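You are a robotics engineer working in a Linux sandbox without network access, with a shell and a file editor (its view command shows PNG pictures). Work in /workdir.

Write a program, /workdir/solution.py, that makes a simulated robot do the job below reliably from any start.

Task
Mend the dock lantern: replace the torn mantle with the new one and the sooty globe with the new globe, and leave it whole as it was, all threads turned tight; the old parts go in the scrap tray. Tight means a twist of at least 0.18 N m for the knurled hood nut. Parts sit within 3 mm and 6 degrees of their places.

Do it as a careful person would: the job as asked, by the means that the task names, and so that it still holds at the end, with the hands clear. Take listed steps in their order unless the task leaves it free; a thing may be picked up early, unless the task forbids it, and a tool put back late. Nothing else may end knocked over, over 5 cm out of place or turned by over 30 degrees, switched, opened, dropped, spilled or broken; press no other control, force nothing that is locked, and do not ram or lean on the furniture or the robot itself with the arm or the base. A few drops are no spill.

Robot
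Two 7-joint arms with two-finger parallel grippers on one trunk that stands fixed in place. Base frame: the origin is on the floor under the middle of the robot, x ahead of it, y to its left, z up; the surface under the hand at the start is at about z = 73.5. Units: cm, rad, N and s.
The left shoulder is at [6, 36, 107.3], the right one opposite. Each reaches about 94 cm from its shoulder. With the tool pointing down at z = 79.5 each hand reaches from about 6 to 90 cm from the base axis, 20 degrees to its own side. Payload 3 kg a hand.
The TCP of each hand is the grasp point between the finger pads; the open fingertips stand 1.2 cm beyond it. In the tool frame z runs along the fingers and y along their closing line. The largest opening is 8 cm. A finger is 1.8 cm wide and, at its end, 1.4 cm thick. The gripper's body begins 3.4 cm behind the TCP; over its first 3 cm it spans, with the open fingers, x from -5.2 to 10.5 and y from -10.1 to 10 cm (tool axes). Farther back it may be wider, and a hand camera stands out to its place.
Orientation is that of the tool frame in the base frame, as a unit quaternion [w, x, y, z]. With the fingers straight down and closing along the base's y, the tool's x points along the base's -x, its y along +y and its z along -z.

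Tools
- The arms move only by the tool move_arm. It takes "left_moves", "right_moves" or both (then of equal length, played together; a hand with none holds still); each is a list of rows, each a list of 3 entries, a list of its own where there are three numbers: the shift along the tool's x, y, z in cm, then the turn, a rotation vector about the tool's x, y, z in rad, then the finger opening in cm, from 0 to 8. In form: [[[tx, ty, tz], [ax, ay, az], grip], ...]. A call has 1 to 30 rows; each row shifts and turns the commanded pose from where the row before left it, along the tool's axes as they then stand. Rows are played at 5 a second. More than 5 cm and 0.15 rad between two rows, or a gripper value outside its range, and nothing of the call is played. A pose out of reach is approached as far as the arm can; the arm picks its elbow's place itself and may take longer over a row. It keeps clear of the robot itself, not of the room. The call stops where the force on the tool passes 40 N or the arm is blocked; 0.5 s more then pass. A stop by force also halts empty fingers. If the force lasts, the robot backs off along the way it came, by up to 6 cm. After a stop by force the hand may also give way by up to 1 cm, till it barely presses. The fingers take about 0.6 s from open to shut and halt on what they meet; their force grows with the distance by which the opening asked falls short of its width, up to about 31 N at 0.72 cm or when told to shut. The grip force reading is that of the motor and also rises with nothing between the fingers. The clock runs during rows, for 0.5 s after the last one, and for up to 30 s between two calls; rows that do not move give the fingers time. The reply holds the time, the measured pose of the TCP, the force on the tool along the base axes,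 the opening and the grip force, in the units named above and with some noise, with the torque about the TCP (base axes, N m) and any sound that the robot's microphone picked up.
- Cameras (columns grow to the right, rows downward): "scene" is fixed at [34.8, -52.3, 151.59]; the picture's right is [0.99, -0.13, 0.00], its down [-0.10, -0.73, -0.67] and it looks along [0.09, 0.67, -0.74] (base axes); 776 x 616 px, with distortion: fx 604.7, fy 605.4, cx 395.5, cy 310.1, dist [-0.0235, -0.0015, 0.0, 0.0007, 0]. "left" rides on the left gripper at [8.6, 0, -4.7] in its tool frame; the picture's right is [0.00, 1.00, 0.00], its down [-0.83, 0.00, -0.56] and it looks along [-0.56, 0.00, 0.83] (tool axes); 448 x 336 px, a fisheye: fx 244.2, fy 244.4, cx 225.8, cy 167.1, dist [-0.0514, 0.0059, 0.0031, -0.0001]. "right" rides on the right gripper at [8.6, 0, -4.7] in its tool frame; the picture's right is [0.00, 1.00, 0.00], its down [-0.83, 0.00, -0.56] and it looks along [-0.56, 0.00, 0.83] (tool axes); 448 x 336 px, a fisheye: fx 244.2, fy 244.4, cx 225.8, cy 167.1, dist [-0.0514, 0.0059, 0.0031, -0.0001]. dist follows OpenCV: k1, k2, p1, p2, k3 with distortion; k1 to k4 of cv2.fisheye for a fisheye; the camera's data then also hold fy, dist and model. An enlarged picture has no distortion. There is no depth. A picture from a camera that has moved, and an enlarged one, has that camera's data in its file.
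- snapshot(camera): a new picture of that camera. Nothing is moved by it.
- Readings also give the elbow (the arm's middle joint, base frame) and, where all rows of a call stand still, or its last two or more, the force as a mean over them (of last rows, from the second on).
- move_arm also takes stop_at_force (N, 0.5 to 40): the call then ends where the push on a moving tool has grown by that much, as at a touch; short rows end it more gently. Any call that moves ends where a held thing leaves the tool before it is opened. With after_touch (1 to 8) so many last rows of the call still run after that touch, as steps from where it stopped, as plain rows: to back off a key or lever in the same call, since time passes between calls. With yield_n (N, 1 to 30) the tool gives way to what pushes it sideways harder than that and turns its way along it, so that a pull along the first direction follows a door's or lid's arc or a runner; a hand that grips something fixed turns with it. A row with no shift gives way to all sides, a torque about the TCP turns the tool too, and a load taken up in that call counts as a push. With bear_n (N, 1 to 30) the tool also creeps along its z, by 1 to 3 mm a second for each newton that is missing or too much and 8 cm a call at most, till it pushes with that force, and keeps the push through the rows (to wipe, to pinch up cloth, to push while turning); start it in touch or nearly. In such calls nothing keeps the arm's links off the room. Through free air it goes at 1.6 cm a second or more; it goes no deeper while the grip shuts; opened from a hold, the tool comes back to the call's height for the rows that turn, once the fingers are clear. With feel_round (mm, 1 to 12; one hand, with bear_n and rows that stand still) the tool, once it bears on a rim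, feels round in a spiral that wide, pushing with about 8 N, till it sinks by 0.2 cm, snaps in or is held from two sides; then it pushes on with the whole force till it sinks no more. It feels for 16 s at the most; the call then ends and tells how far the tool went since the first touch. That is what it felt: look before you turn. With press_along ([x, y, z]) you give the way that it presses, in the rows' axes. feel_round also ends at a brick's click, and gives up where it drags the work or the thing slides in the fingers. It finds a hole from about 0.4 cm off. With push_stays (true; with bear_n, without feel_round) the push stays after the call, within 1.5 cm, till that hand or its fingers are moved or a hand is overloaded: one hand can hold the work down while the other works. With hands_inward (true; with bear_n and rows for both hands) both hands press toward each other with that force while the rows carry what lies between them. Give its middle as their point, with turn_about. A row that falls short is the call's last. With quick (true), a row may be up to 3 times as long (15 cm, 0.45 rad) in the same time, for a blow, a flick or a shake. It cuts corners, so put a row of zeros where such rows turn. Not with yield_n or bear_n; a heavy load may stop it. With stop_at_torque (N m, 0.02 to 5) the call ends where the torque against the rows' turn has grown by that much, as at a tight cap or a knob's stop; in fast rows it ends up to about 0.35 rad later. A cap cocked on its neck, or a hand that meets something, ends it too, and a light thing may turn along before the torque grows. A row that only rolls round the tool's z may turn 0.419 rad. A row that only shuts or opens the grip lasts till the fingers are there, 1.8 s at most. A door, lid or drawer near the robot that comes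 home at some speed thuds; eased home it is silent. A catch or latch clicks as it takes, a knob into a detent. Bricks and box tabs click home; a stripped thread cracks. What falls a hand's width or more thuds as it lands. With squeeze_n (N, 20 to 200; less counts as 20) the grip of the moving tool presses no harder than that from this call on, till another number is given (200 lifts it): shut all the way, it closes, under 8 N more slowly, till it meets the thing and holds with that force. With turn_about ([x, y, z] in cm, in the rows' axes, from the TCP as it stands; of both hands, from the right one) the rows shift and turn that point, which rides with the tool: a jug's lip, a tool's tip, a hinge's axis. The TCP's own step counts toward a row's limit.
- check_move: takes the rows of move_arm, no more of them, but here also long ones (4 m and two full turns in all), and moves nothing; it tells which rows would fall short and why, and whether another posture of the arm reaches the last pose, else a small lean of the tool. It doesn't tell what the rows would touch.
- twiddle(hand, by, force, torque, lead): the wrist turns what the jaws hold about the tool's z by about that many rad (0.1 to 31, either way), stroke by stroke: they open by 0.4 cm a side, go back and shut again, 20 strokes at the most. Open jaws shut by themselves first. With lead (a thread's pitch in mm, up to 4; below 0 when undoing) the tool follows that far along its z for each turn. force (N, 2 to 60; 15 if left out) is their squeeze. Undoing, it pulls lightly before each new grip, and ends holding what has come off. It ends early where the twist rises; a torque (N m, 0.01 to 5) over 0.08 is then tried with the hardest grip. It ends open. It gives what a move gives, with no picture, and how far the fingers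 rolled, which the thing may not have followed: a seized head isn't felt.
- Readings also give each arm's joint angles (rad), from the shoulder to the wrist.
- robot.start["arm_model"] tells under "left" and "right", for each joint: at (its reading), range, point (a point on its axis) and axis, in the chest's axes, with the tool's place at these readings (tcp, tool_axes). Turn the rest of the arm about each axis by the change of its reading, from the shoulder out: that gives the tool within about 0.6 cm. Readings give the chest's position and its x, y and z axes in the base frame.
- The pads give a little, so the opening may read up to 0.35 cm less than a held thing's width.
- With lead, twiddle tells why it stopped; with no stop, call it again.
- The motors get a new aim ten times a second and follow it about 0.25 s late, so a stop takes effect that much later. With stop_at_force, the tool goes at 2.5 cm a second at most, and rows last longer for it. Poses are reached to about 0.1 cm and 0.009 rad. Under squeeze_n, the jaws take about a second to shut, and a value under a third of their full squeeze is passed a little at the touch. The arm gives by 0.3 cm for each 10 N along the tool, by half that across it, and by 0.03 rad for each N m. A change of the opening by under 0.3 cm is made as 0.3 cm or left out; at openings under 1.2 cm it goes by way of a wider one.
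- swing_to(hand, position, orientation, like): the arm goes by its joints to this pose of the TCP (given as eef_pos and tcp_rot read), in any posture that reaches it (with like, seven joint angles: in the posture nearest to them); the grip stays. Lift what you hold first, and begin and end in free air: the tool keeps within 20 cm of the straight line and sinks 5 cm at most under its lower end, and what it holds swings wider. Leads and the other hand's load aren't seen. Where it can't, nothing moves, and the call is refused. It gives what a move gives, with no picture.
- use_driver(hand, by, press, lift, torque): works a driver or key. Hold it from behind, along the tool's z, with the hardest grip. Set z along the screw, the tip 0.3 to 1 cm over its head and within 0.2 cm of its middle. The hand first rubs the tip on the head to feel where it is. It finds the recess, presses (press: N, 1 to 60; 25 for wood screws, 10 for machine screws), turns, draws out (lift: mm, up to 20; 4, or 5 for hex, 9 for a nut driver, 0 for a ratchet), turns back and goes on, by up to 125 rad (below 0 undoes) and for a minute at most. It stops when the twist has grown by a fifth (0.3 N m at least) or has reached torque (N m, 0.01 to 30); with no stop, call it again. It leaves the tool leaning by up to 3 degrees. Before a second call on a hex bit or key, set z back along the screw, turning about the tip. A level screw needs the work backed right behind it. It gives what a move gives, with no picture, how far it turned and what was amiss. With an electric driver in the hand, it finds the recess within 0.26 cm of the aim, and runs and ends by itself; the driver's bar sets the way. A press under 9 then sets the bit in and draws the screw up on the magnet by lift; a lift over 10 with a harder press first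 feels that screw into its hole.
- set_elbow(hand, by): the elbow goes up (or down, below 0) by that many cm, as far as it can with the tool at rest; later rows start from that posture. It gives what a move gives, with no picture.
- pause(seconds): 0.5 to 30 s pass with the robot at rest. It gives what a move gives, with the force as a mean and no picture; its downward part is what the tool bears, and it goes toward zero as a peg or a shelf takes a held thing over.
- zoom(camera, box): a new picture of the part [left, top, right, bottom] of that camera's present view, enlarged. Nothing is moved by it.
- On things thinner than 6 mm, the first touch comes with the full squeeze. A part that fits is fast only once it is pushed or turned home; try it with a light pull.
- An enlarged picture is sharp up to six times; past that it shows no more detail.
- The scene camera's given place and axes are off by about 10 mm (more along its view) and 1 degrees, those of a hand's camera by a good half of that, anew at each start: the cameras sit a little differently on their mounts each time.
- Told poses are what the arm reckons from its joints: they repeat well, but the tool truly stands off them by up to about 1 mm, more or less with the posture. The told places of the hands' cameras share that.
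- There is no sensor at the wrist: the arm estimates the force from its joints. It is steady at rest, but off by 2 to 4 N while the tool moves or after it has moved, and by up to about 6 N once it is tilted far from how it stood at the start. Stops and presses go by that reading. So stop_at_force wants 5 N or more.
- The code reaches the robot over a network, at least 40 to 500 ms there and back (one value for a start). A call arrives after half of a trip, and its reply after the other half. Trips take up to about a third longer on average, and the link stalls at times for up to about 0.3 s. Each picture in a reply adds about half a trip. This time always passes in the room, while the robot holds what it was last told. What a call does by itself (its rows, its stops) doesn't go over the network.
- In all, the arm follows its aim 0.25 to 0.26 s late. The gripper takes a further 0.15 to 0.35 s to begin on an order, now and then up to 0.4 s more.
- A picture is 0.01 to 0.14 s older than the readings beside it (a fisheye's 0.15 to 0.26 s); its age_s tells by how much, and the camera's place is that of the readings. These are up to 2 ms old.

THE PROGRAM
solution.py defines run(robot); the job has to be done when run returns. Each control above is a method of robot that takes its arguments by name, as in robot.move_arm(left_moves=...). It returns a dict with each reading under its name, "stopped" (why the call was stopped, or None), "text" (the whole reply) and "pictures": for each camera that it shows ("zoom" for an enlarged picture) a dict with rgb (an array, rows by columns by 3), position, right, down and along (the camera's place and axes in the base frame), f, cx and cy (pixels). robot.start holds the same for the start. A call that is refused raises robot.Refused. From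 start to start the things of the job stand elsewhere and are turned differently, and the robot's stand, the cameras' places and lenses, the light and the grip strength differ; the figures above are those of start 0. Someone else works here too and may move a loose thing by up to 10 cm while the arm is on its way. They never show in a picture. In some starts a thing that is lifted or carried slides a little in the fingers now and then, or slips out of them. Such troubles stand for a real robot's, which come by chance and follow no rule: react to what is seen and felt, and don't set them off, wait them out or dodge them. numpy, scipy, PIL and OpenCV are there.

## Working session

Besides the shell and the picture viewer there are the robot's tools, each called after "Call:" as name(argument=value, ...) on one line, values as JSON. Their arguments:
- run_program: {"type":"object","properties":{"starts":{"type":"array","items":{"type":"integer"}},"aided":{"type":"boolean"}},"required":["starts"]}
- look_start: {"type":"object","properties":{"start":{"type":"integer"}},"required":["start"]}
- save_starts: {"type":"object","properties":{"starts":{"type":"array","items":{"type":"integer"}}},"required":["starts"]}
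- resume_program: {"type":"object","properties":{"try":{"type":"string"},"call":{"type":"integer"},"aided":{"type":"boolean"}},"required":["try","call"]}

Start 0 reads:
clock: 0.0
left_eef_pos: [49.43, 32.44, 109.25]
left_tcp_rot: [0.0, 0.0, 1.0, 0.0]
left_contact_force: [0.1, 0.0, -0.1]
left_torque: [0.0, 0.01, 0.0]
left_width: 8.0
left_finger_force: 0.0
left_joint angles: [-0.012, -0.356, 0.087, 2.391, 0.033, 1.107, 0.052]
left_elbow: [2.7, 35.2, 139.81]
right_eef_pos: [56.33, -3.65, 117.94]
right_tcp_rot: [0.0, 0.0, 1.0, 0.0]
right_contact_force: [0.0, 0.0, 0.0]
right_torque: [0.0, 0.0, 0.0]
right_width: 8.0
right_finger_force: 0.1
right_joint angles: [0.506, 0.113, 0.07, 1.646, -0.009, 1.381, 0.578]
right_elbow: [16.01, -29.8, 137.8]
chest position: [-0.01, -0.0, 107.29]
chest axes: [[1.0, -0.0004, 0.0], [0.0004, 1.0, 0.0], [0.0, 0.0, 1.0]]
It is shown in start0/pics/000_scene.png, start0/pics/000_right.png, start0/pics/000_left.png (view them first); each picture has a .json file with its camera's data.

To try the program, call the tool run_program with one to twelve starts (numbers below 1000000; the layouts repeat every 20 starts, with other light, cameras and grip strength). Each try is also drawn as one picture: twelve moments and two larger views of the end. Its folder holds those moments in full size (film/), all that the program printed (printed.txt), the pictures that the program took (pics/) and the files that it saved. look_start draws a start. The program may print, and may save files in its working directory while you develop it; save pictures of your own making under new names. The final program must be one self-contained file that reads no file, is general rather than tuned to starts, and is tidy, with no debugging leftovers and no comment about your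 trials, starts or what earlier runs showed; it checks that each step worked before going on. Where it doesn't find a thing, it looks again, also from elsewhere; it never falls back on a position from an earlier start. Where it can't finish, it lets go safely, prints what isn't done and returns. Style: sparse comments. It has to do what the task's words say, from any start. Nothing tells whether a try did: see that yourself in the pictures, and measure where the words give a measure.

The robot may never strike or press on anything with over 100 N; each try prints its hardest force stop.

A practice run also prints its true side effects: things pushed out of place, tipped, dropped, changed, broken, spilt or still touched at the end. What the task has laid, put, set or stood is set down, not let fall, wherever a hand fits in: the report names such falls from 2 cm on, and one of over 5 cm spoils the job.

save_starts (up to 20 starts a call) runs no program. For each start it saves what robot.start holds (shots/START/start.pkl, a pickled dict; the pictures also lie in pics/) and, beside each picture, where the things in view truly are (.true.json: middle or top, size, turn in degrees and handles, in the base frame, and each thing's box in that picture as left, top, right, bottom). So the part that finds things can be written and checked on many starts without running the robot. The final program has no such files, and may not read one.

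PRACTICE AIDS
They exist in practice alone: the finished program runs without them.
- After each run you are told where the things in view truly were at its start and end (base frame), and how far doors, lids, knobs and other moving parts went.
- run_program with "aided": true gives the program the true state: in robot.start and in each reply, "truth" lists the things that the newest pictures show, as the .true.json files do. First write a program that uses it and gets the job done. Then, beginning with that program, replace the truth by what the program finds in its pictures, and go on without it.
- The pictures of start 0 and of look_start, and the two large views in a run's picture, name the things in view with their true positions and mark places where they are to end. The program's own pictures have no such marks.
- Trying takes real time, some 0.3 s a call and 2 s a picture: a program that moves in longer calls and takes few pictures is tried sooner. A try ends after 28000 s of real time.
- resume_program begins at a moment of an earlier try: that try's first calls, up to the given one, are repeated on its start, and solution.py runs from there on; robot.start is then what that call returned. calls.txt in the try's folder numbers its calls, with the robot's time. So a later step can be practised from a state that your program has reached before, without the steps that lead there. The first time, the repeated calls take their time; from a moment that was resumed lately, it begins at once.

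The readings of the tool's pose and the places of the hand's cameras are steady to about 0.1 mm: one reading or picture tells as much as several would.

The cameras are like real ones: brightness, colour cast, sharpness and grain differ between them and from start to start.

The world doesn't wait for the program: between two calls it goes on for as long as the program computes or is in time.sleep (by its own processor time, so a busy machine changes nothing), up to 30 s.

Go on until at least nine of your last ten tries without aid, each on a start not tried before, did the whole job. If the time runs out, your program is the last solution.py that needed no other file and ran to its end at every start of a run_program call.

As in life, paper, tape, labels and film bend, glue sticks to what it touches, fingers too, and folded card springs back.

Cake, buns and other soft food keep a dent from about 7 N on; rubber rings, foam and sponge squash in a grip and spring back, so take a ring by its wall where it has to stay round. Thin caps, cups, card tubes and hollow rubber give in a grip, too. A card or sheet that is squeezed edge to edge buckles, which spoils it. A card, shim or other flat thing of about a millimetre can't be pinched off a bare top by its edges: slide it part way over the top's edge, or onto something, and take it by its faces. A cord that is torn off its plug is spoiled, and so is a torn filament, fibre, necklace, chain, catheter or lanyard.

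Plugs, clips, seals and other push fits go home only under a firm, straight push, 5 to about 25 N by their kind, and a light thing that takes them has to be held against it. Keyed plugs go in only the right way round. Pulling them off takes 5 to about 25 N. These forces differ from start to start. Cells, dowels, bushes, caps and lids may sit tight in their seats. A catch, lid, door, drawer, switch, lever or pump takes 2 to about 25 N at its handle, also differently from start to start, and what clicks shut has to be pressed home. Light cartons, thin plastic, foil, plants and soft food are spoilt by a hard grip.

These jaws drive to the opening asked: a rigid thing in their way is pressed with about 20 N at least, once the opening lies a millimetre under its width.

```bash
cd /workdir; ls -laR . | head -50; cat start0/pics/*.json
```

```text
.:
total 16
drwxr-xr-x  4 agent agent 4096 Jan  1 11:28 .
drwxr-xr-x 22 root  root  4096 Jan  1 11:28 ..
drwxr-xr-x  2 agent agent 4096 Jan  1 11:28 pics
drwxr-xr-x  3 agent agent 4096 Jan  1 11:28 start0

./pics:
total 8
drwxr-xr-x 2 agent agent 4096 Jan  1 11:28 .
drwxr-xr-x 4 agent agent 4096 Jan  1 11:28 ..

./start0:
total 12
drwxr-xr-x 3 agent agent 4096 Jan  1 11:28 .
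drwxr-xr-x 4 agent agent 4096 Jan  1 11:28 ..
drwxr-xr-x 2 agent agent 4096 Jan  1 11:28 pics

./start0/pics:
total 1188
drwxr-xr-x 2 agent agent   4096 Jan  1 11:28 .
drwxr-xr-x 3 agent agent   4096 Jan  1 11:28 ..
-rw-r--r-- 1 agent agent    271 Jan  1  1970 000_left.json
-rw-r--r-- 1 agent agent 244411 Jan  1  1970 000_left.png
-rw-r--r-- 1 agent agent    269 Jan  1  1970 000_right.json
-rw-r--r-- 1 agent agent 243682 Jan  1  1970 000_right.png
-rw-r--r-- 1 agent agent    271 Jan  1  1970 000_scene.json
-rw-r--r-- 1 agent agent 702928 Jan  1  1970 000_scene.png
{"position": [40.97, 32.43, 113.98], "right": [0.0019, 1.0, 0.0008], "down": [0.8276, -0.0021, 0.5614], "along": [0.5614, -0.0004, -0.8276], "f": 244.2, "cx": 225.8, "cy": 167.1, "fy": 244.4, "dist": [-0.0514, 0.0059, 0.0031, -0.0001], "model": "fisheye", "age_s": 0.211}{"position": [47.78, -3.64, 122.7], "right": [0.0016, 1.0, 0.0014], "down": [0.8276, -0.0022, 0.5612], "along": [0.5612, 0.0002, -0.8277], "f": 244.2, "cx": 225.8, "cy": 167.1, "fy": 244.4, "dist": [-0.0514, 0.0059, 0.0031, -0.0001], "model": "fisheye", "age_s": 0.232}{"position": [34.8, -52.3, 151.59], "right": [0.9911, -0.1335, 0.0], "down": [-0.0987, -0.7332, -0.6729], "along": [0.0898, 0.6668, -0.7398], "f": 604.7, "cx": 395.5, "cy": 310.1, "fy": 605.4, "dist": [-0.0235, -0.0015, 0.0, 0.0007, 0], "model": "radial", "age_s": 0.042}
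```

View /workdir/start0/pics/000_scene.png

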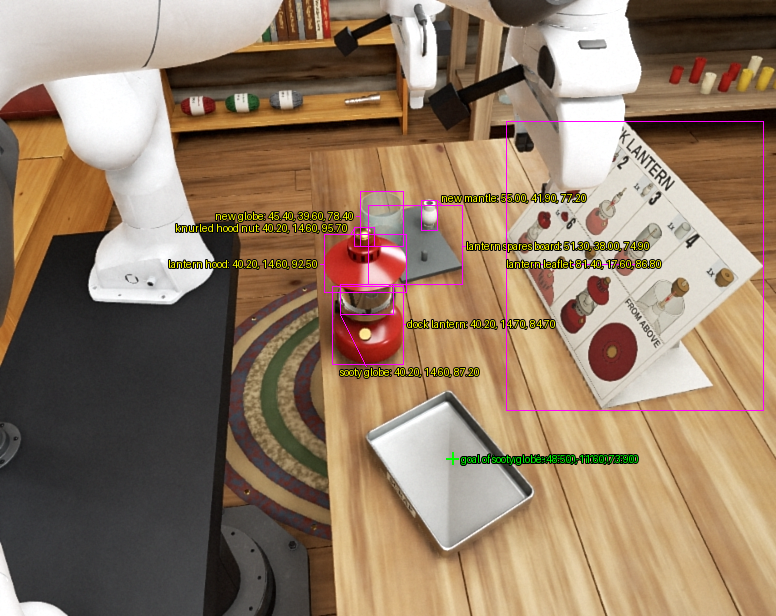

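View /workdir/start0/pics/000_right.png

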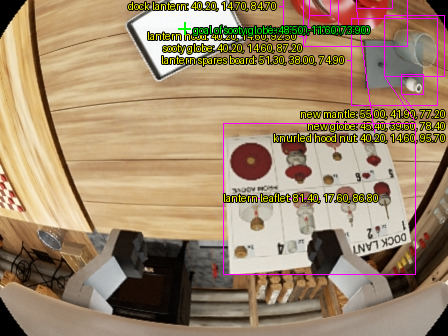

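View /workdir/start0/pics/000_left.png

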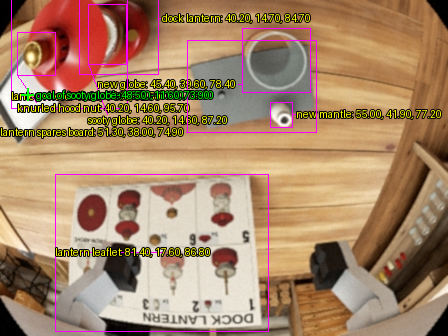

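Call:
save_starts(starts=[0,1,2,3,4,5,6,7,8,9,10,11,12,13,14,15,16,17,18,19])

```text
shots/0: start.pkl, pics/000_scene.true.json, pics/000_right.true.json, pics/000_left.true.json
shots/1: start.pkl, pics/000_scene.true.json, pics/000_right.true.json, pics/000_left.true.json
shots/2: start.pkl, pics/000_scene.true.json, pics/000_right.true.json, pics/000_left.true.json
shots/3: start.pkl, pics/000_scene.true.json, pics/000_right.true.json, pics/000_left.true.json
shots/4: start.pkl, pics/000_scene.true.json, pics/000_right.true.json, pics/000_left.true.json
shots/5: start.pkl, pics/000_scene.true.json, pics/000_right.true.json, pics/000_left.true.json
shots/6: start.pkl, pics/000_scene.true.json, pics/000_right.true.json, pics/000_left.true.json
shots/7: start.pkl, pics/000_scene.true.json, pics/000_right.true.json, pics/000_left.true.json
shots/8: start.pkl, pics/000_scene.true.json, pics/000_right.true.json, pics/000_left.true.json
shots/9: start.pkl, pics/000_scene.true.json, pics/000_right.true.json, pics/000_left.true.json
shots/10: start.pkl, pics/000_scene.true.json, pics/000_right.true.json, pics/000_left.true.json
shots/11: start.pkl, pics/000_scene.true.json, pics/000_right.true.json, pics/000_left.true.json
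shots/12: start.pkl, pics/000_scene.true.json, pics/000_right.true.json, pics/000_left.true.json
shots/13: start.pkl, pics/000_scene.true.json, pics/000_right.true.json, pics/000_left.true.json
shots/14: start.pkl, pics/000_scene.true.json, pics/000_right.true.json, pics/000_left.true.json
shots/15: start.pkl, pics/000_scene.true.json, pics/000_right.true.json, pics/000_left.true.json
shots/16: start.pkl, pics/000_scene.true.json, pics/000_right.true.json, pics/000_left.true.json
shots/17: start.pkl, pics/000_scene.true.json, pics/000_right.true.json, pics/000_left.true.json
shots/18: start.pkl, pics/000_scene.true.json, pics/000_right.true.json, pics/000_left.true.json
shots/19: start.pkl, pics/000_scene.true.json, pics/000_right.true.json, pics/000_left.true.json
```

```bash
cd /workdir; ls -R shots | head -40; for f in shots/0/pics/*.true.json; do echo $f; cat $f; echo; done; nproc; free -g; python3 -c "import cv2, scipy, numpy; print(cv2.__version__, scipy.__version__, numpy.__version__)"; python3 --version
```

```text
shots:
0
1
10
11
12
13
14
15
16
17
18
19
2
3
4
5
6
7
8
9

shots/0:
pics
start.pkl

shots/0/pics:
000_left.json
000_left.png
000_left.true.json
000_right.json
000_right.png
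000_right.true.json
000_scene.json
000_scene.png
000_scene.true.json

shots/1:
pics
start.pkl
shots/0/pics/000_left.true.json
{"time_s": 0.0, "things": [{"name": "dock lantern", "centre": [40.2, 14.7, 84.7], "size": [11.7, 11.6, 22.4], "yaw": -100.0, "tilt": 0, "foot_top_z": [73.5, 95.9], "box": [79, -9, 158, 74]}, {"name": "new mantle", "centre": [55.0, 41.9, 77.2], "size": [3.3, 3.3, 5.7], "yaw": 49.0, "tilt": 0, "foot_top_z": [74.4, 80.1], "box": [270, 102, 292, 127]}, {"name": "new globe", "centre": [45.4, 39.6, 78.4], "size": [8.2, 8.2, 8.0], "yaw": 39.0, "tilt": 0, "foot_top_z": [74.4, 82.4], "box": [242, 28, 310, 92]}, {"name": "lantern hood", "centre": [40.2, 14.6, 92.5], "size": [12.2, 12.2, 4.2], "yaw": -100.0, "tilt": 0, "foot_top_z": [90.4, 94.6], "box": [11, -26, 127, 108]}, {"name": "knurled hood nut", "centre": [40.2, 14.6, 95.7], "size": [2.8, 2.8, 2.2], "yaw": -100.0, "tilt": 0, "foot_top_z": [94.6, 96.8], "box": [17, 32, 55, 75]}, {"name": "sooty globe", "centre": [40.2, 14.6, 87.2], "size": [8.2, 8.2, 8.0], "yaw": -100.0, "tilt": 0, "foot_top_z": [83.2, 91.2], "box": [88, 4, 126, 64]}, {"name": "dock scrap", "top": [48.5, -11.6, 73.9], "size": [19.4, 14.4], "yaw": -65.0}, {"name": "lantern spares board", "centre": [51.3, 38.0, 74.9], "size": [20.0, 12.0, 2.9], "yaw": -78.0, "tilt": 0, "foot_top_z": [73.5, 76.4], "box": [187, 40, 316, 132]}, {"name": "lantern leaflet", "centre": [81.4, 17.6, 86.8], "size": [42.0, 19.3, 26.5], "yaw": -84.0, "tilt": 0, "foot_top_z": [73.5, 100.0], "box": [55, 174, 268, 331]}]}
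shots/0/pics/000_right.true.json
{"time_s": 0.0, "things": [{"name": "dock lantern", "centre": [40.2, 14.7, 84.7], "size": [11.7, 11.6, 22.4], "yaw": -100.0, "tilt": 0, "foot_top_z": [73.5, 95.9], "box": [283, -36, 338, 27]}, {"name": "new mantle", "centre": [55.0, 41.9, 77.2], "size": [3.3, 3.3, 5.7], "yaw": 49.0, "tilt": 0, "foot_top_z": [74.4, 80.1], "box": [401, 74, 423, 94]}, {"name": "new globe", "centre": [45.4, 39.6, 78.4], "size": [8.2, 8.2, 8.0], "yaw": 39.0, "tilt": 0, "foot_top_z": [74.4, 82.4], "box": [384, 15, 444, 76]}, {"name": "lantern hood", "centre": [40.2, 14.6, 92.5], "size": [12.2, 12.2, 4.2], "yaw": -100.0, "tilt": 0, "foot_top_z": [90.4, 94.6], "box": [303, -57, 407, 46]}, {"name": "knurled hood nut", "centre": [40.2, 14.6, 95.7], "size": [2.8, 2.8, 2.2], "yaw": -100.0, "tilt": 0, "foot_top_z": [94.6, 96.8], "box": [356, -25, 392, 8]}, {"name": "sooty globe", "centre": [40.2, 14.6, 87.2], "size": [8.2, 8.2, 8.0], "yaw": -100.0, "tilt": 0, "foot_top_z": [83.2, 91.2], "box": [309, -24, 330, 15]}, {"name": "dock scrap", "top": [48.5, -11.6, 73.9], "size": [19.4, 14.4], "yaw": -65.0}, {"name": "lantern spares board", "centre": [51.3, 38.0, 74.9], "size": [20.0, 12.0, 2.9], "yaw": -78.0, "tilt": 0, "foot_top_z": [73.5, 76.4], "box": [351, 18, 437, 105]}, {"name": "lantern leaflet", "centre": [81.4, 17.6, 86.8], "size": [42.0, 19.3, 26.5], "yaw": -84.0, "tilt": 0, "foot_top_z": [73.5, 100.0], "box": [223, 123, 415, 274]}]}
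shots/0/pics/000_scene.true.json
{"time_s": 0.0, "things": [{"name": "dock lantern", "centre": [40.2, 14.7, 84.7], "size": [11.7, 11.6, 22.4], "yaw": -100.0, "tilt": 0, "foot_top_z": [73.5, 95.9], "box": [332, 286, 403, 364]}, {"name": "new mantle", "centre": [55.0, 41.9, 77.2], "size": [3.3, 3.3, 5.7], "yaw": 49.0, "tilt": 0, "foot_top_z": [74.4, 80.1], "box": [421, 200, 437, 230]}, {"name": "new globe", "centre": [45.4, 39.6, 78.4], "size": [8.2, 8.2, 8.0], "yaw": 39.0, "tilt": 0, "foot_top_z": [74.4, 82.4], "box": [360, 191, 403, 246]}, {"name": "lantern hood", "centre": [40.2, 14.6, 92.5], "size": [12.2, 12.2, 4.2], "yaw": -100.0, "tilt": 0, "foot_top_z": [90.4, 94.6], "box": [324, 234, 406, 292]}, {"name": "knurled hood nut", "centre": [40.2, 14.6, 95.7], "size": [2.8, 2.8, 2.2], "yaw": -100.0, "tilt": 0, "foot_top_z": [94.6, 96.8], "box": [354, 227, 374, 246]}, {"name": "sooty globe", "centre": [40.2, 14.6, 87.2], "size": [8.2, 8.2, 8.0], "yaw": -100.0, "tilt": 0, "foot_top_z": [83.2, 91.2], "box": [340, 284, 393, 314]}, {"name": "dock scrap", "top": [48.5, -11.6, 73.9], "size": [19.4, 14.4], "yaw": -65.0}, {"name": "lantern spares board", "centre": [51.3, 38.0, 74.9], "size": [20.0, 12.0, 2.9], "yaw": -78.0, "tilt": 0, "foot_top_z": [73.5, 76.4], "box": [368, 205, 462, 284]}, {"name": "lantern leaflet", "centre": [81.4, 17.6, 86.8], "size": [42.0, 19.3, 26.5], "yaw": -84.0, "tilt": 0, "foot_top_z": [73.5, 100.0], "box": [506, 121, 763, 410]}]}
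2
               total        used        free      shared  buff/cache   available
Mem:               3           0           3           0           0           3
Swap:              0           0           0
4.12.0 1.16.1 2.3.5
Python 3.13.15
```

```bash
cd /workdir; mkdir -p tmp; cat > tmp/a.py <<'E'
import pickle, json, numpy as np
from PIL import Image
s=pickle.load(open('shots/0/start.pkl','rb'))
for k,v in s.items():
    if k=='pictures':
        for c,p in v.items(): print(c,{a:(b if a!='rgb' else b.shape) for a,b in p.items()})
    else: print(repr(k),v)
for i in range(20):
    T={}
    for c in ['scene','left','right']:
        for t in json.load(open(f'shots/{i}/pics/000_{c}.true.json'))['things']: T[t['name']]=t
    s=pickle.load(open(f'shots/{i}/start.pkl','rb'))
    print(i,'L',s['left_eef_pos'],'R',s['right_eef_pos'],'chest',s['chest position'], 'cam', s['pictures']['scene']['position'])
    for n,t in T.items(): print('   ',n,t.get('centre',t.get('top')),t['size'],t['yaw'],t.get('foot_top_z'))
for j in range(0,20,6):
    W=Image.new('RGB',(776*3,616*2))
    for k,i in enumerate(range(j,min(j+6,20))):
        W.paste(Image.open(f'shots/{i}/pics/000_scene.png'),(776*(k%3),616*(k//3)))
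    W.save(f'tmp/scenes{j}.png')
E
python3 tmp/a.py
```

```text
'stopped' None
'text' clock: 0.0
left_eef_pos: [49.43, 32.44, 109.25]
left_tcp_rot: [0.0, 0.0, 1.0, 0.0]
left_contact_force: [0.1, 0.0, -0.1]
left_torque: [0.0, 0.01, 0.0]
left_width: 8.0
left_finger_force: 0.0
left_joint angles: [-0.012, -0.356, 0.087, 2.391, 0.033, 1.107, 0.052]
left_elbow: [2.7, 35.2, 139.81]
right_eef_pos: [56.33, -3.65, 117.94]
right_tcp_rot: [0.0, 0.0, 1.0, 0.0]
right_contact_force: [0.0, 0.0, 0.0]
right_torque: [0.0, 0.0, 0.0]
right_width: 8.0
right_finger_force: 0.1
right_joint angles: [0.506, 0.113, 0.07, 1.646, -0.009, 1.381, 0.578]
right_elbow: [16.01, -29.8, 137.8]
chest position: [-0.01, -0.0, 107.29]
chest axes: [[1.0, -0.0004, 0.0], [0.0004, 1.0, 0.0], [0.0, 0.0, 1.0]]
'clock' 0.0
'left_eef_pos' [49.43, 32.44, 109.25]
'left_tcp_rot' [0.0, 0.0, 1.0, 0.0]
'left_contact_force' [0.1, 0.0, -0.1]
'left_torque' [0.0, 0.01, 0.0]
'left_width' 8.0
'left_finger_force' 0.0
'left_joint angles' [-0.012, -0.356, 0.087, 2.391, 0.033, 1.107, 0.052]
'left_elbow' [2.7, 35.2, 139.81]
'right_eef_pos' [56.33, -3.65, 117.94]
'right_tcp_rot' [0.0, 0.0, 1.0, 0.0]
'right_contact_force' [0.0, 0.0, 0.0]
'right_torque' [0.0, 0.0, 0.0]
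'right_width' 8.0
'right_finger_force' 0.1
'right_joint angles' [0.506, 0.113, 0.07, 1.646, -0.009, 1.381, 0.578]
'right_elbow' [16.01, -29.8, 137.8]
'chest position' [-0.01, -0.0, 107.29]
'chest axes' [[1.0, -0.0004, 0.0], [0.0004, 1.0, 0.0], [0.0, 0.0, 1.0]]
scene {'position': array([ 34.8 , -52.3 , 151.59]), 'right': array([ 0.9911, -0.1335,  0.    ]), 'down': array([-0.0987, -0.7332, -0.6729]), 'along': array([ 0.0898,  0.6668, -0.7398]), 'f': 604.7, 'cx': 395.5, 'cy': 310.1, 'fy': 605.4, 'dist': array([-0.0235, -0.0015,  0.    ,  0.0007,  0.    ]), 'model': 'radial', 'age_s': 0.042, 'rgb': (616, 776, 3)}
right {'position': array([ 47.78,  -3.64, 122.7 ]), 'right': array([0.0016, 1.    , 0.0014]), 'down': array([ 0.8276, -0.0022,  0.5612]), 'along': array([ 5.612e-01,  2.000e-04, -8.277e-01]), 'f': 244.2, 'cx': 225.8, 'cy': 167.1, 'fy': 244.4, 'dist': array([-0.0514,  0.0059,  0.0031, -0.0001]), 'model': 'fisheye', 'age_s': 0.232, 'rgb': (336, 448, 3)}
left {'position': array([ 40.97,  32.43, 113.98]), 'right': array([1.9e-03, 1.0e+00, 8.0e-04]), 'down': array([ 0.8276, -0.0021,  0.5614]), 'along': array([ 5.614e-01, -4.000e-04, -8.276e-01]), 'f': 244.2, 'cx': 225.8, 'cy': 167.1, 'fy': 244.4, 'dist': array([-0.0514,  0.0059,  0.0031, -0.0001]), 'model': 'fisheye', 'age_s': 0.211, 'rgb': (336, 448, 3)}
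'arm_model' {'left': {'at': [-0.01309, -0.3564, 0.08727, 2.39075, 0.03386, 1.10567, 0.05323], 'range': [[-2.86234, 2.86234], [-1.72788, 1.72788], [-2.86234, 2.86234], [0.10472, 3.03687], [-2.86234, 2.86234], [-0.57596, 3.12414], [-3.64774, 2.07694]], 'point': [[6.0, 36.0, 0.0], [6.0, 36.0, 0.0], [-5.02, 35.86, 29.62], [2.69, 35.24, 32.48], [40.64, 32.92, 22.64], [40.64, 32.92, 22.64], [49.43, 32.45, 11.95]], 'axis': [[0.0, 0.0, -1.0], [-0.013, 0.9999, 0.0], [0.3488, 0.0045, -0.9372], [0.0687, 0.9972, 0.0304], [-0.8927, 0.0479, 0.4481], [0.0536, 0.9986, 0.0002], [-0.0004, -0.0001, 1.0]], 'slides': [False, False, False, False, False, False, False], 'tcp': [49.44, 32.45, 1.95], 'tool_axes': [[-1.0, 0.0004, -0.0004], [0.0004, 1.0, 0.0001], [0.0004, 0.0001, -1.0]]}, 'right': {'at': [0.50562, 0.11362, 0.06999, 1.64654, -0.00803, 1.38108, 0.57683], 'range': [[-2.86234, 2.86234], [-1.72788, 1.72788], [-2.86234, 2.86234], [0.10472, 3.03687], [-2.86234, 2.86234], [-0.57596, 3.12414], [-3.64774, 2.07694]], 'point': [[6.0, -36.0, 0.0], [6.0, -36.0, 0.0], [9.14, -34.26, 31.4], [16.01, -29.8, 30.46], [48.96, -8.44, 31.34], [48.96, -8.44, 31.34], [56.34, -3.64, 20.65]], 'axis': [[0.0, 0.0, 1.0], [-0.4843, 0.8749, 0.0], [0.0993, 0.0549, 0.9935], [-0.544, 0.8391, 0.0079], [0.8233, 0.5355, -0.188], [-0.5452, 0.8383, 0.0], [0.0005, 0.0003, -1.0]], 'slides': [False, False, False, False, False, False, False], 'tcp': [56.35, -3.64, 10.65], 'tool_axes': [[-1.0, 0.0002, -0.0005], [0.0002, 1.0, 0.0003], [0.0005, 0.0003, -1.0]]}}
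0 L [49.43, 32.44, 109.25] R [56.33, -3.65, 117.94] chest [-0.01, -0.0, 107.29] cam [ 34.8  -52.3  151.59]
    dock lantern [40.2, 14.7, 84.7] [11.7, 11.6, 22.4] -100.0 [73.5, 95.9]
    new mantle [55.0, 41.9, 77.2] [3.3, 3.3, 5.7] 49.0 [74.4, 80.1]
    new globe [45.4, 39.6, 78.4] [8.2, 8.2, 8.0] 39.0 [74.4, 82.4]
    lantern hood [40.2, 14.6, 92.5] [12.2, 12.2, 4.2] -100.0 [90.4, 94.6]
    knurled hood nut [40.2, 14.6, 95.7] [2.8, 2.8, 2.2] -100.0 [94.6, 96.8]
    sooty globe [40.2, 14.6, 87.2] [8.2, 8.2, 8.0] -100.0 [83.2, 91.2]
    dock scrap [48.5, -11.6, 73.9] [19.4, 14.4] -65.0 None
    lantern spares board [51.3, 38.0, 74.9] [20.0, 12.0, 2.9] -78.0 [73.5, 76.4]
    lantern leaflet [81.4, 17.6, 86.8] [42.0, 19.3, 26.5] -84.0 [73.5, 100.0]
1 L [58.77, 20.89, 111.05] R [53.48, -28.44, 112.13] chest [-0.0, 0.0, 107.29] cam [  7.45  84.86 166.12]
    dock lantern [49.7, 0.0, 84.7] [11.7, 11.6, 22.4] -79.0 [73.5, 95.9]
    new mantle [73.3, 16.1, 75.0] [3.3, 3.3, 5.7] 58.0 [72.4, 77.6]
    new globe [54.7, 33.9, 78.2] [8.2, 8.2, 8.0] -8.0 [73.4, 82.9]
    lantern hood [49.8, -0.1, 92.5] [12.2, 12.2, 4.2] -79.0 [90.4, 94.6]
    knurled hood nut [49.8, -0.1, 95.7] [2.8, 2.8, 2.2] -79.0 [94.6, 96.8]
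    sooty globe [49.8, -0.1, 87.2] [8.2, 8.2, 8.0] -79.0 [83.2, 91.2]
    dock scrap [64.4, -26.8, 73.9] [19.4, 14.4] -100.0 None
    lantern spares board [61.6, 27.0, 74.9] [20.0, 12.0, 2.9] -95.0 [73.5, 76.4]
    scrap tray [64.4, -26.8, 75.0] [20.0, 15.0, 3.0] -100.0 [73.5, 76.5]
2 L [55.45, 24.23, 118.13] R [55.0, -16.11, 119.04] chest [-0.0, 0.0, 107.31] cam [ -16.7  -118.84  179.48]
    dock lantern [41.0, 4.5, 84.7] [11.7, 11.6, 22.4] -86.0 [73.5, 95.9]
    new mantle [41.7, 27.5, 77.2] [3.3, 3.3, 5.7] 12.0 [74.4, 80.1]
    new globe [45.4, 35.1, 78.4] [8.2, 8.2, 8.0] 62.0 [74.4, 82.4]
    lantern hood [41.0, 4.4, 92.5] [12.2, 12.2, 4.2] -86.0 [90.4, 94.6]
    knurled hood nut [41.0, 4.4, 95.7] [2.8, 2.8, 2.2] -86.0 [94.6, 96.8]
    sooty globe [41.0, 4.4, 87.2] [8.2, 8.2, 8.0] -86.0 [83.2, 91.2]
    dock scrap [46.3, -18.8, 73.9] [19.4, 14.4] -99.0 None
    lantern leaflet [75.7, 18.9, 86.8] [42.0, 19.3, 26.5] -88.0 [73.5, 100.0]
3 L [44.0, 27.14, 114.01] R [55.71, -11.32, 118.28] chest [-0.0, -0.01, 107.31] cam [-29.33  97.35 205.16]
    dock lantern [54.0, 11.5, 84.7] [11.7, 11.6, 22.4] -90.0 [73.5, 95.9]
    new mantle [44.1, 27.3, 75.0] [3.3, 3.3, 5.7] 100.0 [72.4, 77.6]
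    new globe [52.6, 41.0, 78.4] [8.2, 8.2, 8.0] -139.0 [74.4, 82.4]
    lantern hood [54.0, 11.5, 92.5] [12.2, 12.2, 4.2] -90.0 [90.4, 94.6]
    knurled hood nut [54.0, 11.5, 95.7] [2.8, 2.8, 2.2] -90.0 [94.6, 96.8]
    sooty globe [54.0, 11.5, 87.2] [8.2, 8.2, 8.0] -90.0 [83.2, 91.2]
    dock scrap [52.9, -14.8, 73.9] [19.4, 14.4] -79.0 None
    lantern spares board [56.2, 36.4, 74.9] [20.0, 12.0, 2.9] -78.0 [73.5, 76.4]
    scrap tray [52.9, -14.8, 75.0] [20.0, 15.0, 3.0] -79.0 [73.5, 76.5]
4 L [63.12, 28.12, 109.73] R [52.84, -15.16, 109.93] chest [-0.0, 0.01, 107.31] cam [ 35.95 -64.04 143.32]
    dock lantern [49.6, 4.2, 84.7] [11.7, 11.6, 22.4] -83.0 [73.5, 95.9]
    new mantle [62.7, 26.4, 77.2] [3.3, 3.3, 5.7] 35.0 [74.4, 80.1]
    new globe [52.6, 34.3, 78.4] [8.2, 8.2, 8.0] 53.0 [74.4, 82.4]
    lantern hood [49.6, 4.2, 92.5] [12.2, 12.2, 4.2] -83.0 [90.4, 94.6]
    knurled hood nut [49.6, 4.2, 95.7] [2.8, 2.8, 2.2] -83.0 [94.6, 96.8]
    sooty globe [49.6, 4.2, 87.2] [8.2, 8.2, 8.0] -83.0 [83.2, 91.2]
    dock scrap [60.3, -22.0, 73.9] [19.4, 14.4] -63.0 None
    lantern spares board [58.0, 34.7, 74.9] [20.0, 12.0, 2.9] -98.0 [73.5, 76.4]
    scrap tray [60.3, -22.0, 75.0] [20.0, 15.0, 3.0] -63.0 [73.5, 76.5]
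    lantern leaflet [88.4, 3.9, 86.8] [42.0, 19.3, 26.5] -82.0 [73.5, 100.0]
5 L [45.43, 31.8, 118.44] R [40.7, -5.49, 111.46] chest [0.0, 0.01, 107.3] cam [ -9.35  66.79 139.56]
    dock lantern [39.1, 12.2, 84.7] [11.7, 11.6, 22.4] -100.0 [73.5, 95.9]
    new mantle [52.8, 26.0, 77.2] [3.3, 3.3, 5.7] -103.0 [74.4, 80.1]
    new globe [51.4, 43.6, 78.0] [8.2, 8.2, 8.0] -179.0 [73.3, 82.7]
    lantern hood [39.1, 12.2, 92.5] [12.2, 12.2, 4.2] -100.0 [90.4, 94.6]
    knurled hood nut [39.1, 12.2, 95.7] [2.8, 2.8, 2.2] -100.0 [94.6, 96.8]
    sooty globe [39.1, 12.2, 87.2] [8.2, 8.2, 8.0] -100.0 [83.2, 91.2]
    dock scrap [49.4, -19.7, 73.9] [19.4, 14.4] -81.0 None
    scrap tray [49.4, -19.7, 75.0] [20.0, 15.0, 3.0] -81.0 [73.5, 76.5]
6 L [52.45, 21.41, 110.89] R [52.5, -19.42, 118.16] chest [-0.0, -0.0, 107.28] cam [ 13.52  -7.81 182.88]
    dock lantern [30.6, 3.0, 84.7] [11.7, 11.6, 22.4] -87.0 [73.5, 95.9]
    new mantle [43.0, 24.1, 77.2] [3.3, 3.3, 5.7] 174.0 [74.4, 80.1]
    new globe [47.0, 33.4, 78.1] [8.2, 8.2, 8.0] -66.0 [73.5, 82.7]
    lantern hood [30.6, 2.9, 92.5] [12.2, 12.2, 4.2] -87.0 [90.4, 94.6]
    knurled hood nut [30.6, 2.9, 95.7] [2.8, 2.8, 2.2] -87.0 [94.6, 96.8]
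    sooty globe [30.6, 2.9, 87.2] [8.2, 8.2, 8.0] -87.0 [83.2, 91.2]
    dock scrap [39.5, -29.9, 73.9] [19.4, 14.4] -73.0 None
    lantern leaflet [73.6, 5.1, 86.8] [42.0, 19.3, 26.5] -93.0 [73.5, 100.0]
    lantern spares board [39.2, 26.2, 74.9] [20.0, 12.0, 2.9] -107.0 [73.5, 76.4]
7 L [55.62, 10.53, 109.77] R [42.09, -32.56, 115.64] chest [0.01, 0.01, 107.31] cam [  0.36 -67.08 145.67]
    dock lantern [31.2, -4.3, 84.7] [11.7, 11.6, 22.4] -100.0 [73.5, 95.9]
    new mantle [47.9, 14.6, 77.2] [3.3, 3.3, 5.7] 110.0 [74.4, 80.1]
    new globe [40.1, 32.7, 78.2] [8.2, 8.2, 8.0] 141.0 [73.2, 83.2]
    lantern hood [31.2, -4.4, 92.5] [12.2, 12.2, 4.2] -100.0 [90.4, 94.6]
    knurled hood nut [31.2, -4.4, 95.7] [2.8, 2.8, 2.2] -100.0 [94.6, 96.8]
    sooty globe [31.2, -4.4, 87.2] [8.2, 8.2, 8.0] -100.0 [83.2, 91.2]
    dock scrap [36.9, -30.2, 73.9] [19.4, 14.4] -55.0 None
    lantern leaflet [74.1, -4.7, 86.8] [42.0, 19.3, 26.5] -79.0 [73.5, 100.0]
    lantern spares board [42.8, 22.4, 74.9] [20.0, 12.0, 2.9] -90.0 [73.5, 76.4]
    scrap tray [36.9, -30.2, 75.0] [20.0, 15.0, 3.0] -55.0 [73.5, 76.5]
8 L [52.3, 19.94, 117.88] R [53.71, -13.83, 114.07] chest [-0.0, -0.01, 107.29] cam [  17.66 -107.86  123.15]
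    dock lantern [56.8, 5.1, 84.7] [11.7, 11.6, 22.4] -97.0 [73.5, 95.9]
    new mantle [57.7, 27.1, 77.2] [3.3, 3.3, 5.7] -72.0 [74.4, 80.1]
    new globe [66.3, 43.4, 78.4] [8.2, 8.2, 8.0] 7.0 [74.4, 82.4]
    lantern hood [56.8, 5.0, 92.5] [12.2, 12.2, 4.2] -97.0 [90.4, 94.6]
    knurled hood nut [56.8, 5.0, 95.7] [2.8, 2.8, 2.2] -97.0 [94.6, 96.8]
    sooty globe [56.8, 5.0, 87.2] [8.2, 8.2, 8.0] -97.0 [83.2, 91.2]
    dock scrap [64.9, -22.1, 73.9] [19.4, 14.4] -120.0 None
    scrap tray [64.9, -22.1, 75.0] [20.0, 15.0, 3.0] -120.0 [73.5, 76.5]
9 L [50.22, 13.48, 111.65] R [62.83, -23.66, 108.47] chest [-0.0, 0.0, 107.3] cam [ -0.23  64.66 140.59]
    dock lantern [42.7, 1.1, 84.7] [11.7, 11.6, 22.4] -92.0 [73.5, 95.9]
    new mantle [49.6, 17.0, 77.2] [3.3, 3.3, 5.7] 72.0 [74.4, 80.1]
    new globe [46.9, 36.3, 78.4] [8.2, 8.2, 8.0] -100.0 [74.4, 82.4]
    lantern hood [42.7, 1.1, 92.5] [12.2, 12.2, 4.2] -92.0 [90.4, 94.6]
    knurled hood nut [42.7, 1.1, 95.7] [2.8, 2.8, 2.2] -92.0 [94.6, 96.8]
    sooty globe [42.7, 1.1, 87.2] [8.2, 8.2, 8.0] -92.0 [83.2, 91.2]
    dock scrap [39.3, -29.2, 73.9] [19.4, 14.4] -107.0 None
    lantern spares board [48.0, 26.6, 74.9] [20.0, 12.0, 2.9] -76.0 [73.5, 76.4]
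    lantern leaflet [79.3, 5.9, 86.8] [42.0, 19.3, 26.5] -92.0 [73.5, 100.0]
    scrap tray [39.3, -29.2, 75.0] [20.0, 15.0, 3.0] -107.0 [73.5, 76.5]
10 L [53.35, 16.42, 112.55] R [47.19, -27.06, 112.45] chest [0.0, -0.0, 107.3] cam [ 11.2  -65.5  152.52]
    dock lantern [39.5, -2.4, 84.7] [11.7, 11.6, 22.4] -113.0 [73.5, 95.9]
    new mantle [52.0, 14.2, 77.2] [3.3, 3.3, 5.7] 81.0 [74.4, 80.1]
    new globe [51.5, 22.6, 78.4] [8.2, 8.2, 8.0] -171.0 [74.4, 82.4]
    lantern hood [39.5, -2.5, 92.5] [12.2, 12.2, 4.2] -113.0 [90.4, 94.6]
    knurled hood nut [39.5, -2.5, 95.7] [2.8, 2.8, 2.2] -113.0 [94.6, 96.8]
    sooty globe [39.5, -2.5, 87.2] [8.2, 8.2, 8.0] -113.0 [83.2, 91.2]
    dock scrap [53.9, -39.2, 73.9] [19.4, 14.4] -97.0 None
    lantern spares board [54.7, 17.4, 74.9] [20.0, 12.0, 2.9] -86.0 [73.5, 76.4]
    scrap tray [53.9, -39.2, 75.0] [20.0, 15.0, 3.0] -97.0 [73.5, 76.5]
11 L [44.83, 33.3, 115.17] R [51.65, -11.27, 117.23] chest [0.0, -0.0, 107.29] cam [-12.08 132.12 195.58]
    dock lantern [42.5, 9.6, 84.7] [11.7, 11.6, 22.4] -72.0 [73.5, 95.9]
    new mantle [48.3, 35.2, 77.2] [3.3, 3.3, 5.7] 119.0 [74.4, 80.1]
    new globe [47.4, 47.7, 78.2] [8.2, 8.2, 8.0] 3.0 [73.3, 83.1]
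    lantern hood [42.5, 9.5, 92.5] [12.2, 12.2, 4.2] -72.0 [90.4, 94.6]
    knurled hood nut [42.5, 9.5, 95.7] [2.8, 2.8, 2.2] -72.0 [94.6, 96.8]
    sooty globe [42.5, 9.5, 87.2] [8.2, 8.2, 8.0] -72.0 [83.2, 91.2]
    dock scrap [42.1, -12.9, 73.9] [19.4, 14.4] -69.0 None
    lantern spares board [46.7, 38.4, 74.9] [20.0, 12.0, 2.9] -122.0 [73.5, 76.4]
    scrap tray [42.1, -12.9, 75.0] [20.0, 15.0, 3.0] -69.0 [73.5, 76.5]
12 L [55.03, 34.19, 117.73] R [66.45, -17.9, 111.69] chest [0.0, 0.02, 107.31] cam [ -2.98  93.85 163.56]
    dock lantern [52.0, 9.2, 84.7] [11.7, 11.6, 22.4] -104.0 [73.5, 95.9]
    new mantle [47.2, 30.0, 75.0] [3.3, 3.3, 5.7] 114.0 [72.4, 77.6]
    new globe [61.0, 42.1, 78.4] [8.2, 8.2, 8.0] -50.0 [74.4, 82.4]
    lantern hood [52.0, 9.2, 92.5] [12.2, 12.2, 4.2] -104.0 [90.4, 94.6]
    knurled hood nut [52.0, 9.2, 95.7] [2.8, 2.8, 2.2] -104.0 [94.6, 96.8]
    sooty globe [52.0, 9.2, 87.2] [8.2, 8.2, 8.0] -104.0 [83.2, 91.2]
    dock scrap [61.0, -15.6, 73.9] [19.4, 14.4] -113.0 None
    scrap tray [61.0, -15.6, 75.0] [20.0, 15.0, 3.0] -113.0 [73.5, 76.5]
    lantern spares board [58.0, 37.9, 74.9] [20.0, 12.0, 2.9] -71.0 [73.5, 76.4]
13 L [51.38, 8.46, 117.34] R [51.67, -42.85, 118.77] chest [0.01, 0.02, 107.3] cam [ 14.08  93.58 169.6 ]
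    dock lantern [41.7, -10.2, 84.7] [11.7, 11.6, 22.4] -92.0 [73.5, 95.9]
    new mantle [50.5, 16.8, 77.2] [3.3, 3.3, 5.7] -118.0 [74.4, 80.1]
    new globe [44.4, 29.6, 78.2] [8.2, 8.2, 8.0] 34.0 [73.2, 83.1]
    lantern hood [41.7, -10.2, 92.5] [12.2, 12.2, 4.2] -92.0 [90.4, 94.6]
    knurled hood nut [41.7, -10.2, 95.7] [2.8, 2.8, 2.2] -92.0 [94.6, 96.8]
    sooty globe [41.7, -10.2, 87.2] [8.2, 8.2, 8.0] -92.0 [83.2, 91.2]
    dock scrap [53.9, -33.1, 73.9] [19.4, 14.4] -89.0 None
14 L [61.35, 7.21, 118.97] R [55.57, -37.07, 114.77] chest [0.0, -0.0, 107.3] cam [ 16.67 -75.6  143.11]
    dock lantern [37.0, -5.7, 84.7] [11.7, 11.6, 22.4] -71.0 [73.5, 95.9]
    new mantle [48.3, 24.5, 77.2] [3.3, 3.3, 5.7] 156.0 [74.4, 80.1]
    new globe [38.9, 23.5, 78.4] [8.2, 8.2, 8.0] -55.0 [74.4, 82.4]
    lantern hood [37.1, -5.8, 92.5] [12.2, 12.2, 4.2] -71.0 [90.4, 94.6]
    knurled hood nut [37.1, -5.8, 95.7] [2.8, 2.8, 2.2] -71.0 [94.6, 96.8]
    sooty globe [37.1, -5.8, 87.2] [8.2, 8.2, 8.0] -71.0 [83.2, 91.2]
    dock scrap [44.1, -31.5, 73.9] [19.4, 14.4] -80.0 None
    lantern leaflet [70.3, 1.8, 86.8] [42.0, 19.3, 26.5] -88.0 [73.5, 100.0]
    scrap tray [44.1, -31.5, 75.0] [20.0, 15.0, 3.0] -80.0 [73.5, 76.5]
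15 L [59.79, 21.43, 111.0] R [58.76, -24.56, 116.04] chest [0.01, -0.01, 107.29] cam [ 11.82 -60.41 150.29]
    dock lantern [45.8, 1.0, 84.7] [11.7, 11.6, 22.4] -104.0 [73.5, 95.9]
    new mantle [43.7, 24.1, 75.0] [3.3, 3.3, 5.7] 114.0 [72.4, 77.6]
    new globe [52.6, 32.8, 78.4] [8.2, 8.2, 8.0] -85.0 [74.4, 82.4]
    lantern hood [45.8, 1.0, 92.5] [12.2, 12.2, 4.2] -104.0 [90.4, 94.6]
    knurled hood nut [45.8, 1.0, 95.7] [2.8, 2.8, 2.2] -104.0 [94.6, 96.8]
    sooty globe [45.8, 1.0, 87.2] [8.2, 8.2, 8.0] -104.0 [83.2, 91.2]
    dock scrap [49.0, -30.0, 73.9] [19.4, 14.4] -104.0 None
    lantern spares board [58.0, 30.1, 74.9] [20.0, 12.0, 2.9] -98.0 [73.5, 76.4]
    lantern leaflet [89.2, 8.1, 86.8] [42.0, 19.3, 26.5] -85.0 [73.5, 100.0]
    scrap tray [49.0, -30.0, 75.0] [20.0, 15.0, 3.0] -104.0 [73.5, 76.5]
16 L [56.66, 18.18, 115.14] R [48.28, -28.4, 113.54] chest [0.02, 0.01, 107.3] cam [ 19.15  99.48 164.24]
    dock lantern [46.8, -0.9, 84.7] [11.7, 11.6, 22.4] -87.0 [73.5, 95.9]
    new mantle [55.9, 23.3, 77.2] [3.3, 3.3, 5.7] 96.0 [74.4, 80.1]
    new globe [50.9, 36.4, 78.4] [8.2, 8.2, 8.0] -52.0 [74.4, 82.4]
    lantern hood [46.8, -0.9, 92.5] [12.2, 12.2, 4.2] -87.0 [90.4, 94.6]
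    knurled hood nut [46.8, -0.9, 95.7] [2.8, 2.8, 2.2] -87.0 [94.6, 96.8]
    sooty globe [46.8, -0.9, 87.2] [8.2, 8.2, 8.0] -87.0 [83.2, 91.2]
    dock scrap [56.3, -25.4, 73.9] [19.4, 14.4] -57.0 None
    scrap tray [56.3, -25.4, 75.0] [20.0, 15.0, 3.0] -57.0 [73.5, 76.5]
    lantern spares board [53.1, 26.9, 74.9] [20.0, 12.0, 2.9] -90.0 [73.5, 76.4]
17 L [55.66, 28.22, 117.52] R [49.41, -16.9, 118.05] chest [-0.02, -0.01, 107.31] cam [ -23.47 -107.29  197.11]
    dock lantern [44.6, 3.7, 84.7] [11.7, 11.6, 22.4] -81.0 [73.5, 95.9]
    new mantle [58.6, 20.0, 77.2] [3.3, 3.3, 5.7] 101.0 [74.4, 80.1]
    new globe [58.3, 32.8, 78.2] [8.2, 8.2, 8.0] 54.0 [73.2, 83.3]
    lantern hood [44.6, 3.7, 92.5] [12.2, 12.2, 4.2] -81.0 [90.4, 94.6]
    knurled hood nut [44.6, 3.7, 95.7] [2.8, 2.8, 2.2] -81.0 [94.6, 96.8]
    sooty globe [44.6, 3.7, 87.2] [8.2, 8.2, 8.0] -81.0 [83.2, 91.2]
    dock scrap [53.3, -27.3, 73.9] [19.4, 14.4] -57.0 None
    lantern spares board [61.1, 22.0, 74.9] [20.0, 12.0, 2.9] -88.0 [73.5, 76.4]
18 L [57.75, 32.11, 113.01] R [59.66, -6.41, 114.03] chest [0.0, -0.01, 107.29] cam [ 22.31  74.46 145.08]
    dock lantern [51.9, 17.9, 84.7] [11.7, 11.6, 22.4] -87.0 [73.5, 95.9]
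    new mantle [56.2, 43.4, 77.2] [3.3, 3.3, 5.7] 105.0 [74.4, 80.1]
    new globe [68.8, 44.4, 78.4] [8.2, 8.2, 8.0] 158.0 [74.4, 82.4]
    lantern hood [51.9, 17.8, 92.5] [12.2, 12.2, 4.2] -87.0 [90.4, 94.6]
    knurled hood nut [51.9, 17.8, 95.7] [2.8, 2.8, 2.2] -87.0 [94.6, 96.8]
    sooty globe [51.9, 17.8, 87.2] [8.2, 8.2, 8.0] -87.0 [83.2, 91.2]
    dock scrap [62.8, -20.4, 73.9] [19.4, 14.4] -84.0 None
    lantern spares board [61.6, 42.5, 74.9] [20.0, 12.0, 2.9] -114.0 [73.5, 76.4]
    scrap tray [62.8, -20.4, 75.0] [20.0, 15.0, 3.0] -84.0 [73.5, 76.5]
19 L [58.97, 16.46, 118.88] R [55.37, -35.46, 117.96] chest [0.0, -0.02, 107.3] cam [ 12.99  59.91 142.45]
    dock lantern [45.4, -6.7, 84.7] [11.7, 11.6, 22.4] -100.0 [73.5, 95.9]
    new mantle [60.9, 11.2, 77.2] [3.3, 3.3, 5.7] 88.0 [74.4, 80.1]
    new globe [52.7, 27.3, 78.2] [8.2, 8.2, 8.0] -13.0 [73.2, 83.2]
    lantern hood [45.4, -6.7, 92.5] [12.2, 12.2, 4.2] -100.0 [90.4, 94.6]
    knurled hood nut [45.4, -6.7, 95.7] [2.8, 2.8, 2.2] -100.0 [94.6, 96.8]
    sooty globe [45.4, -6.7, 87.2] [8.2, 8.2, 8.0] -100.0 [83.2, 91.2]
    dock scrap [50.6, -31.6, 73.9] [19.4, 14.4] -94.0 None
    scrap tray [50.6, -31.6, 75.0] [20.0, 15.0, 3.0] -94.0 [73.5, 76.5]
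    lantern spares board [56.8, 18.0, 74.9] [20.0, 12.0, 2.9] -87.0 [73.5, 76.4]
```

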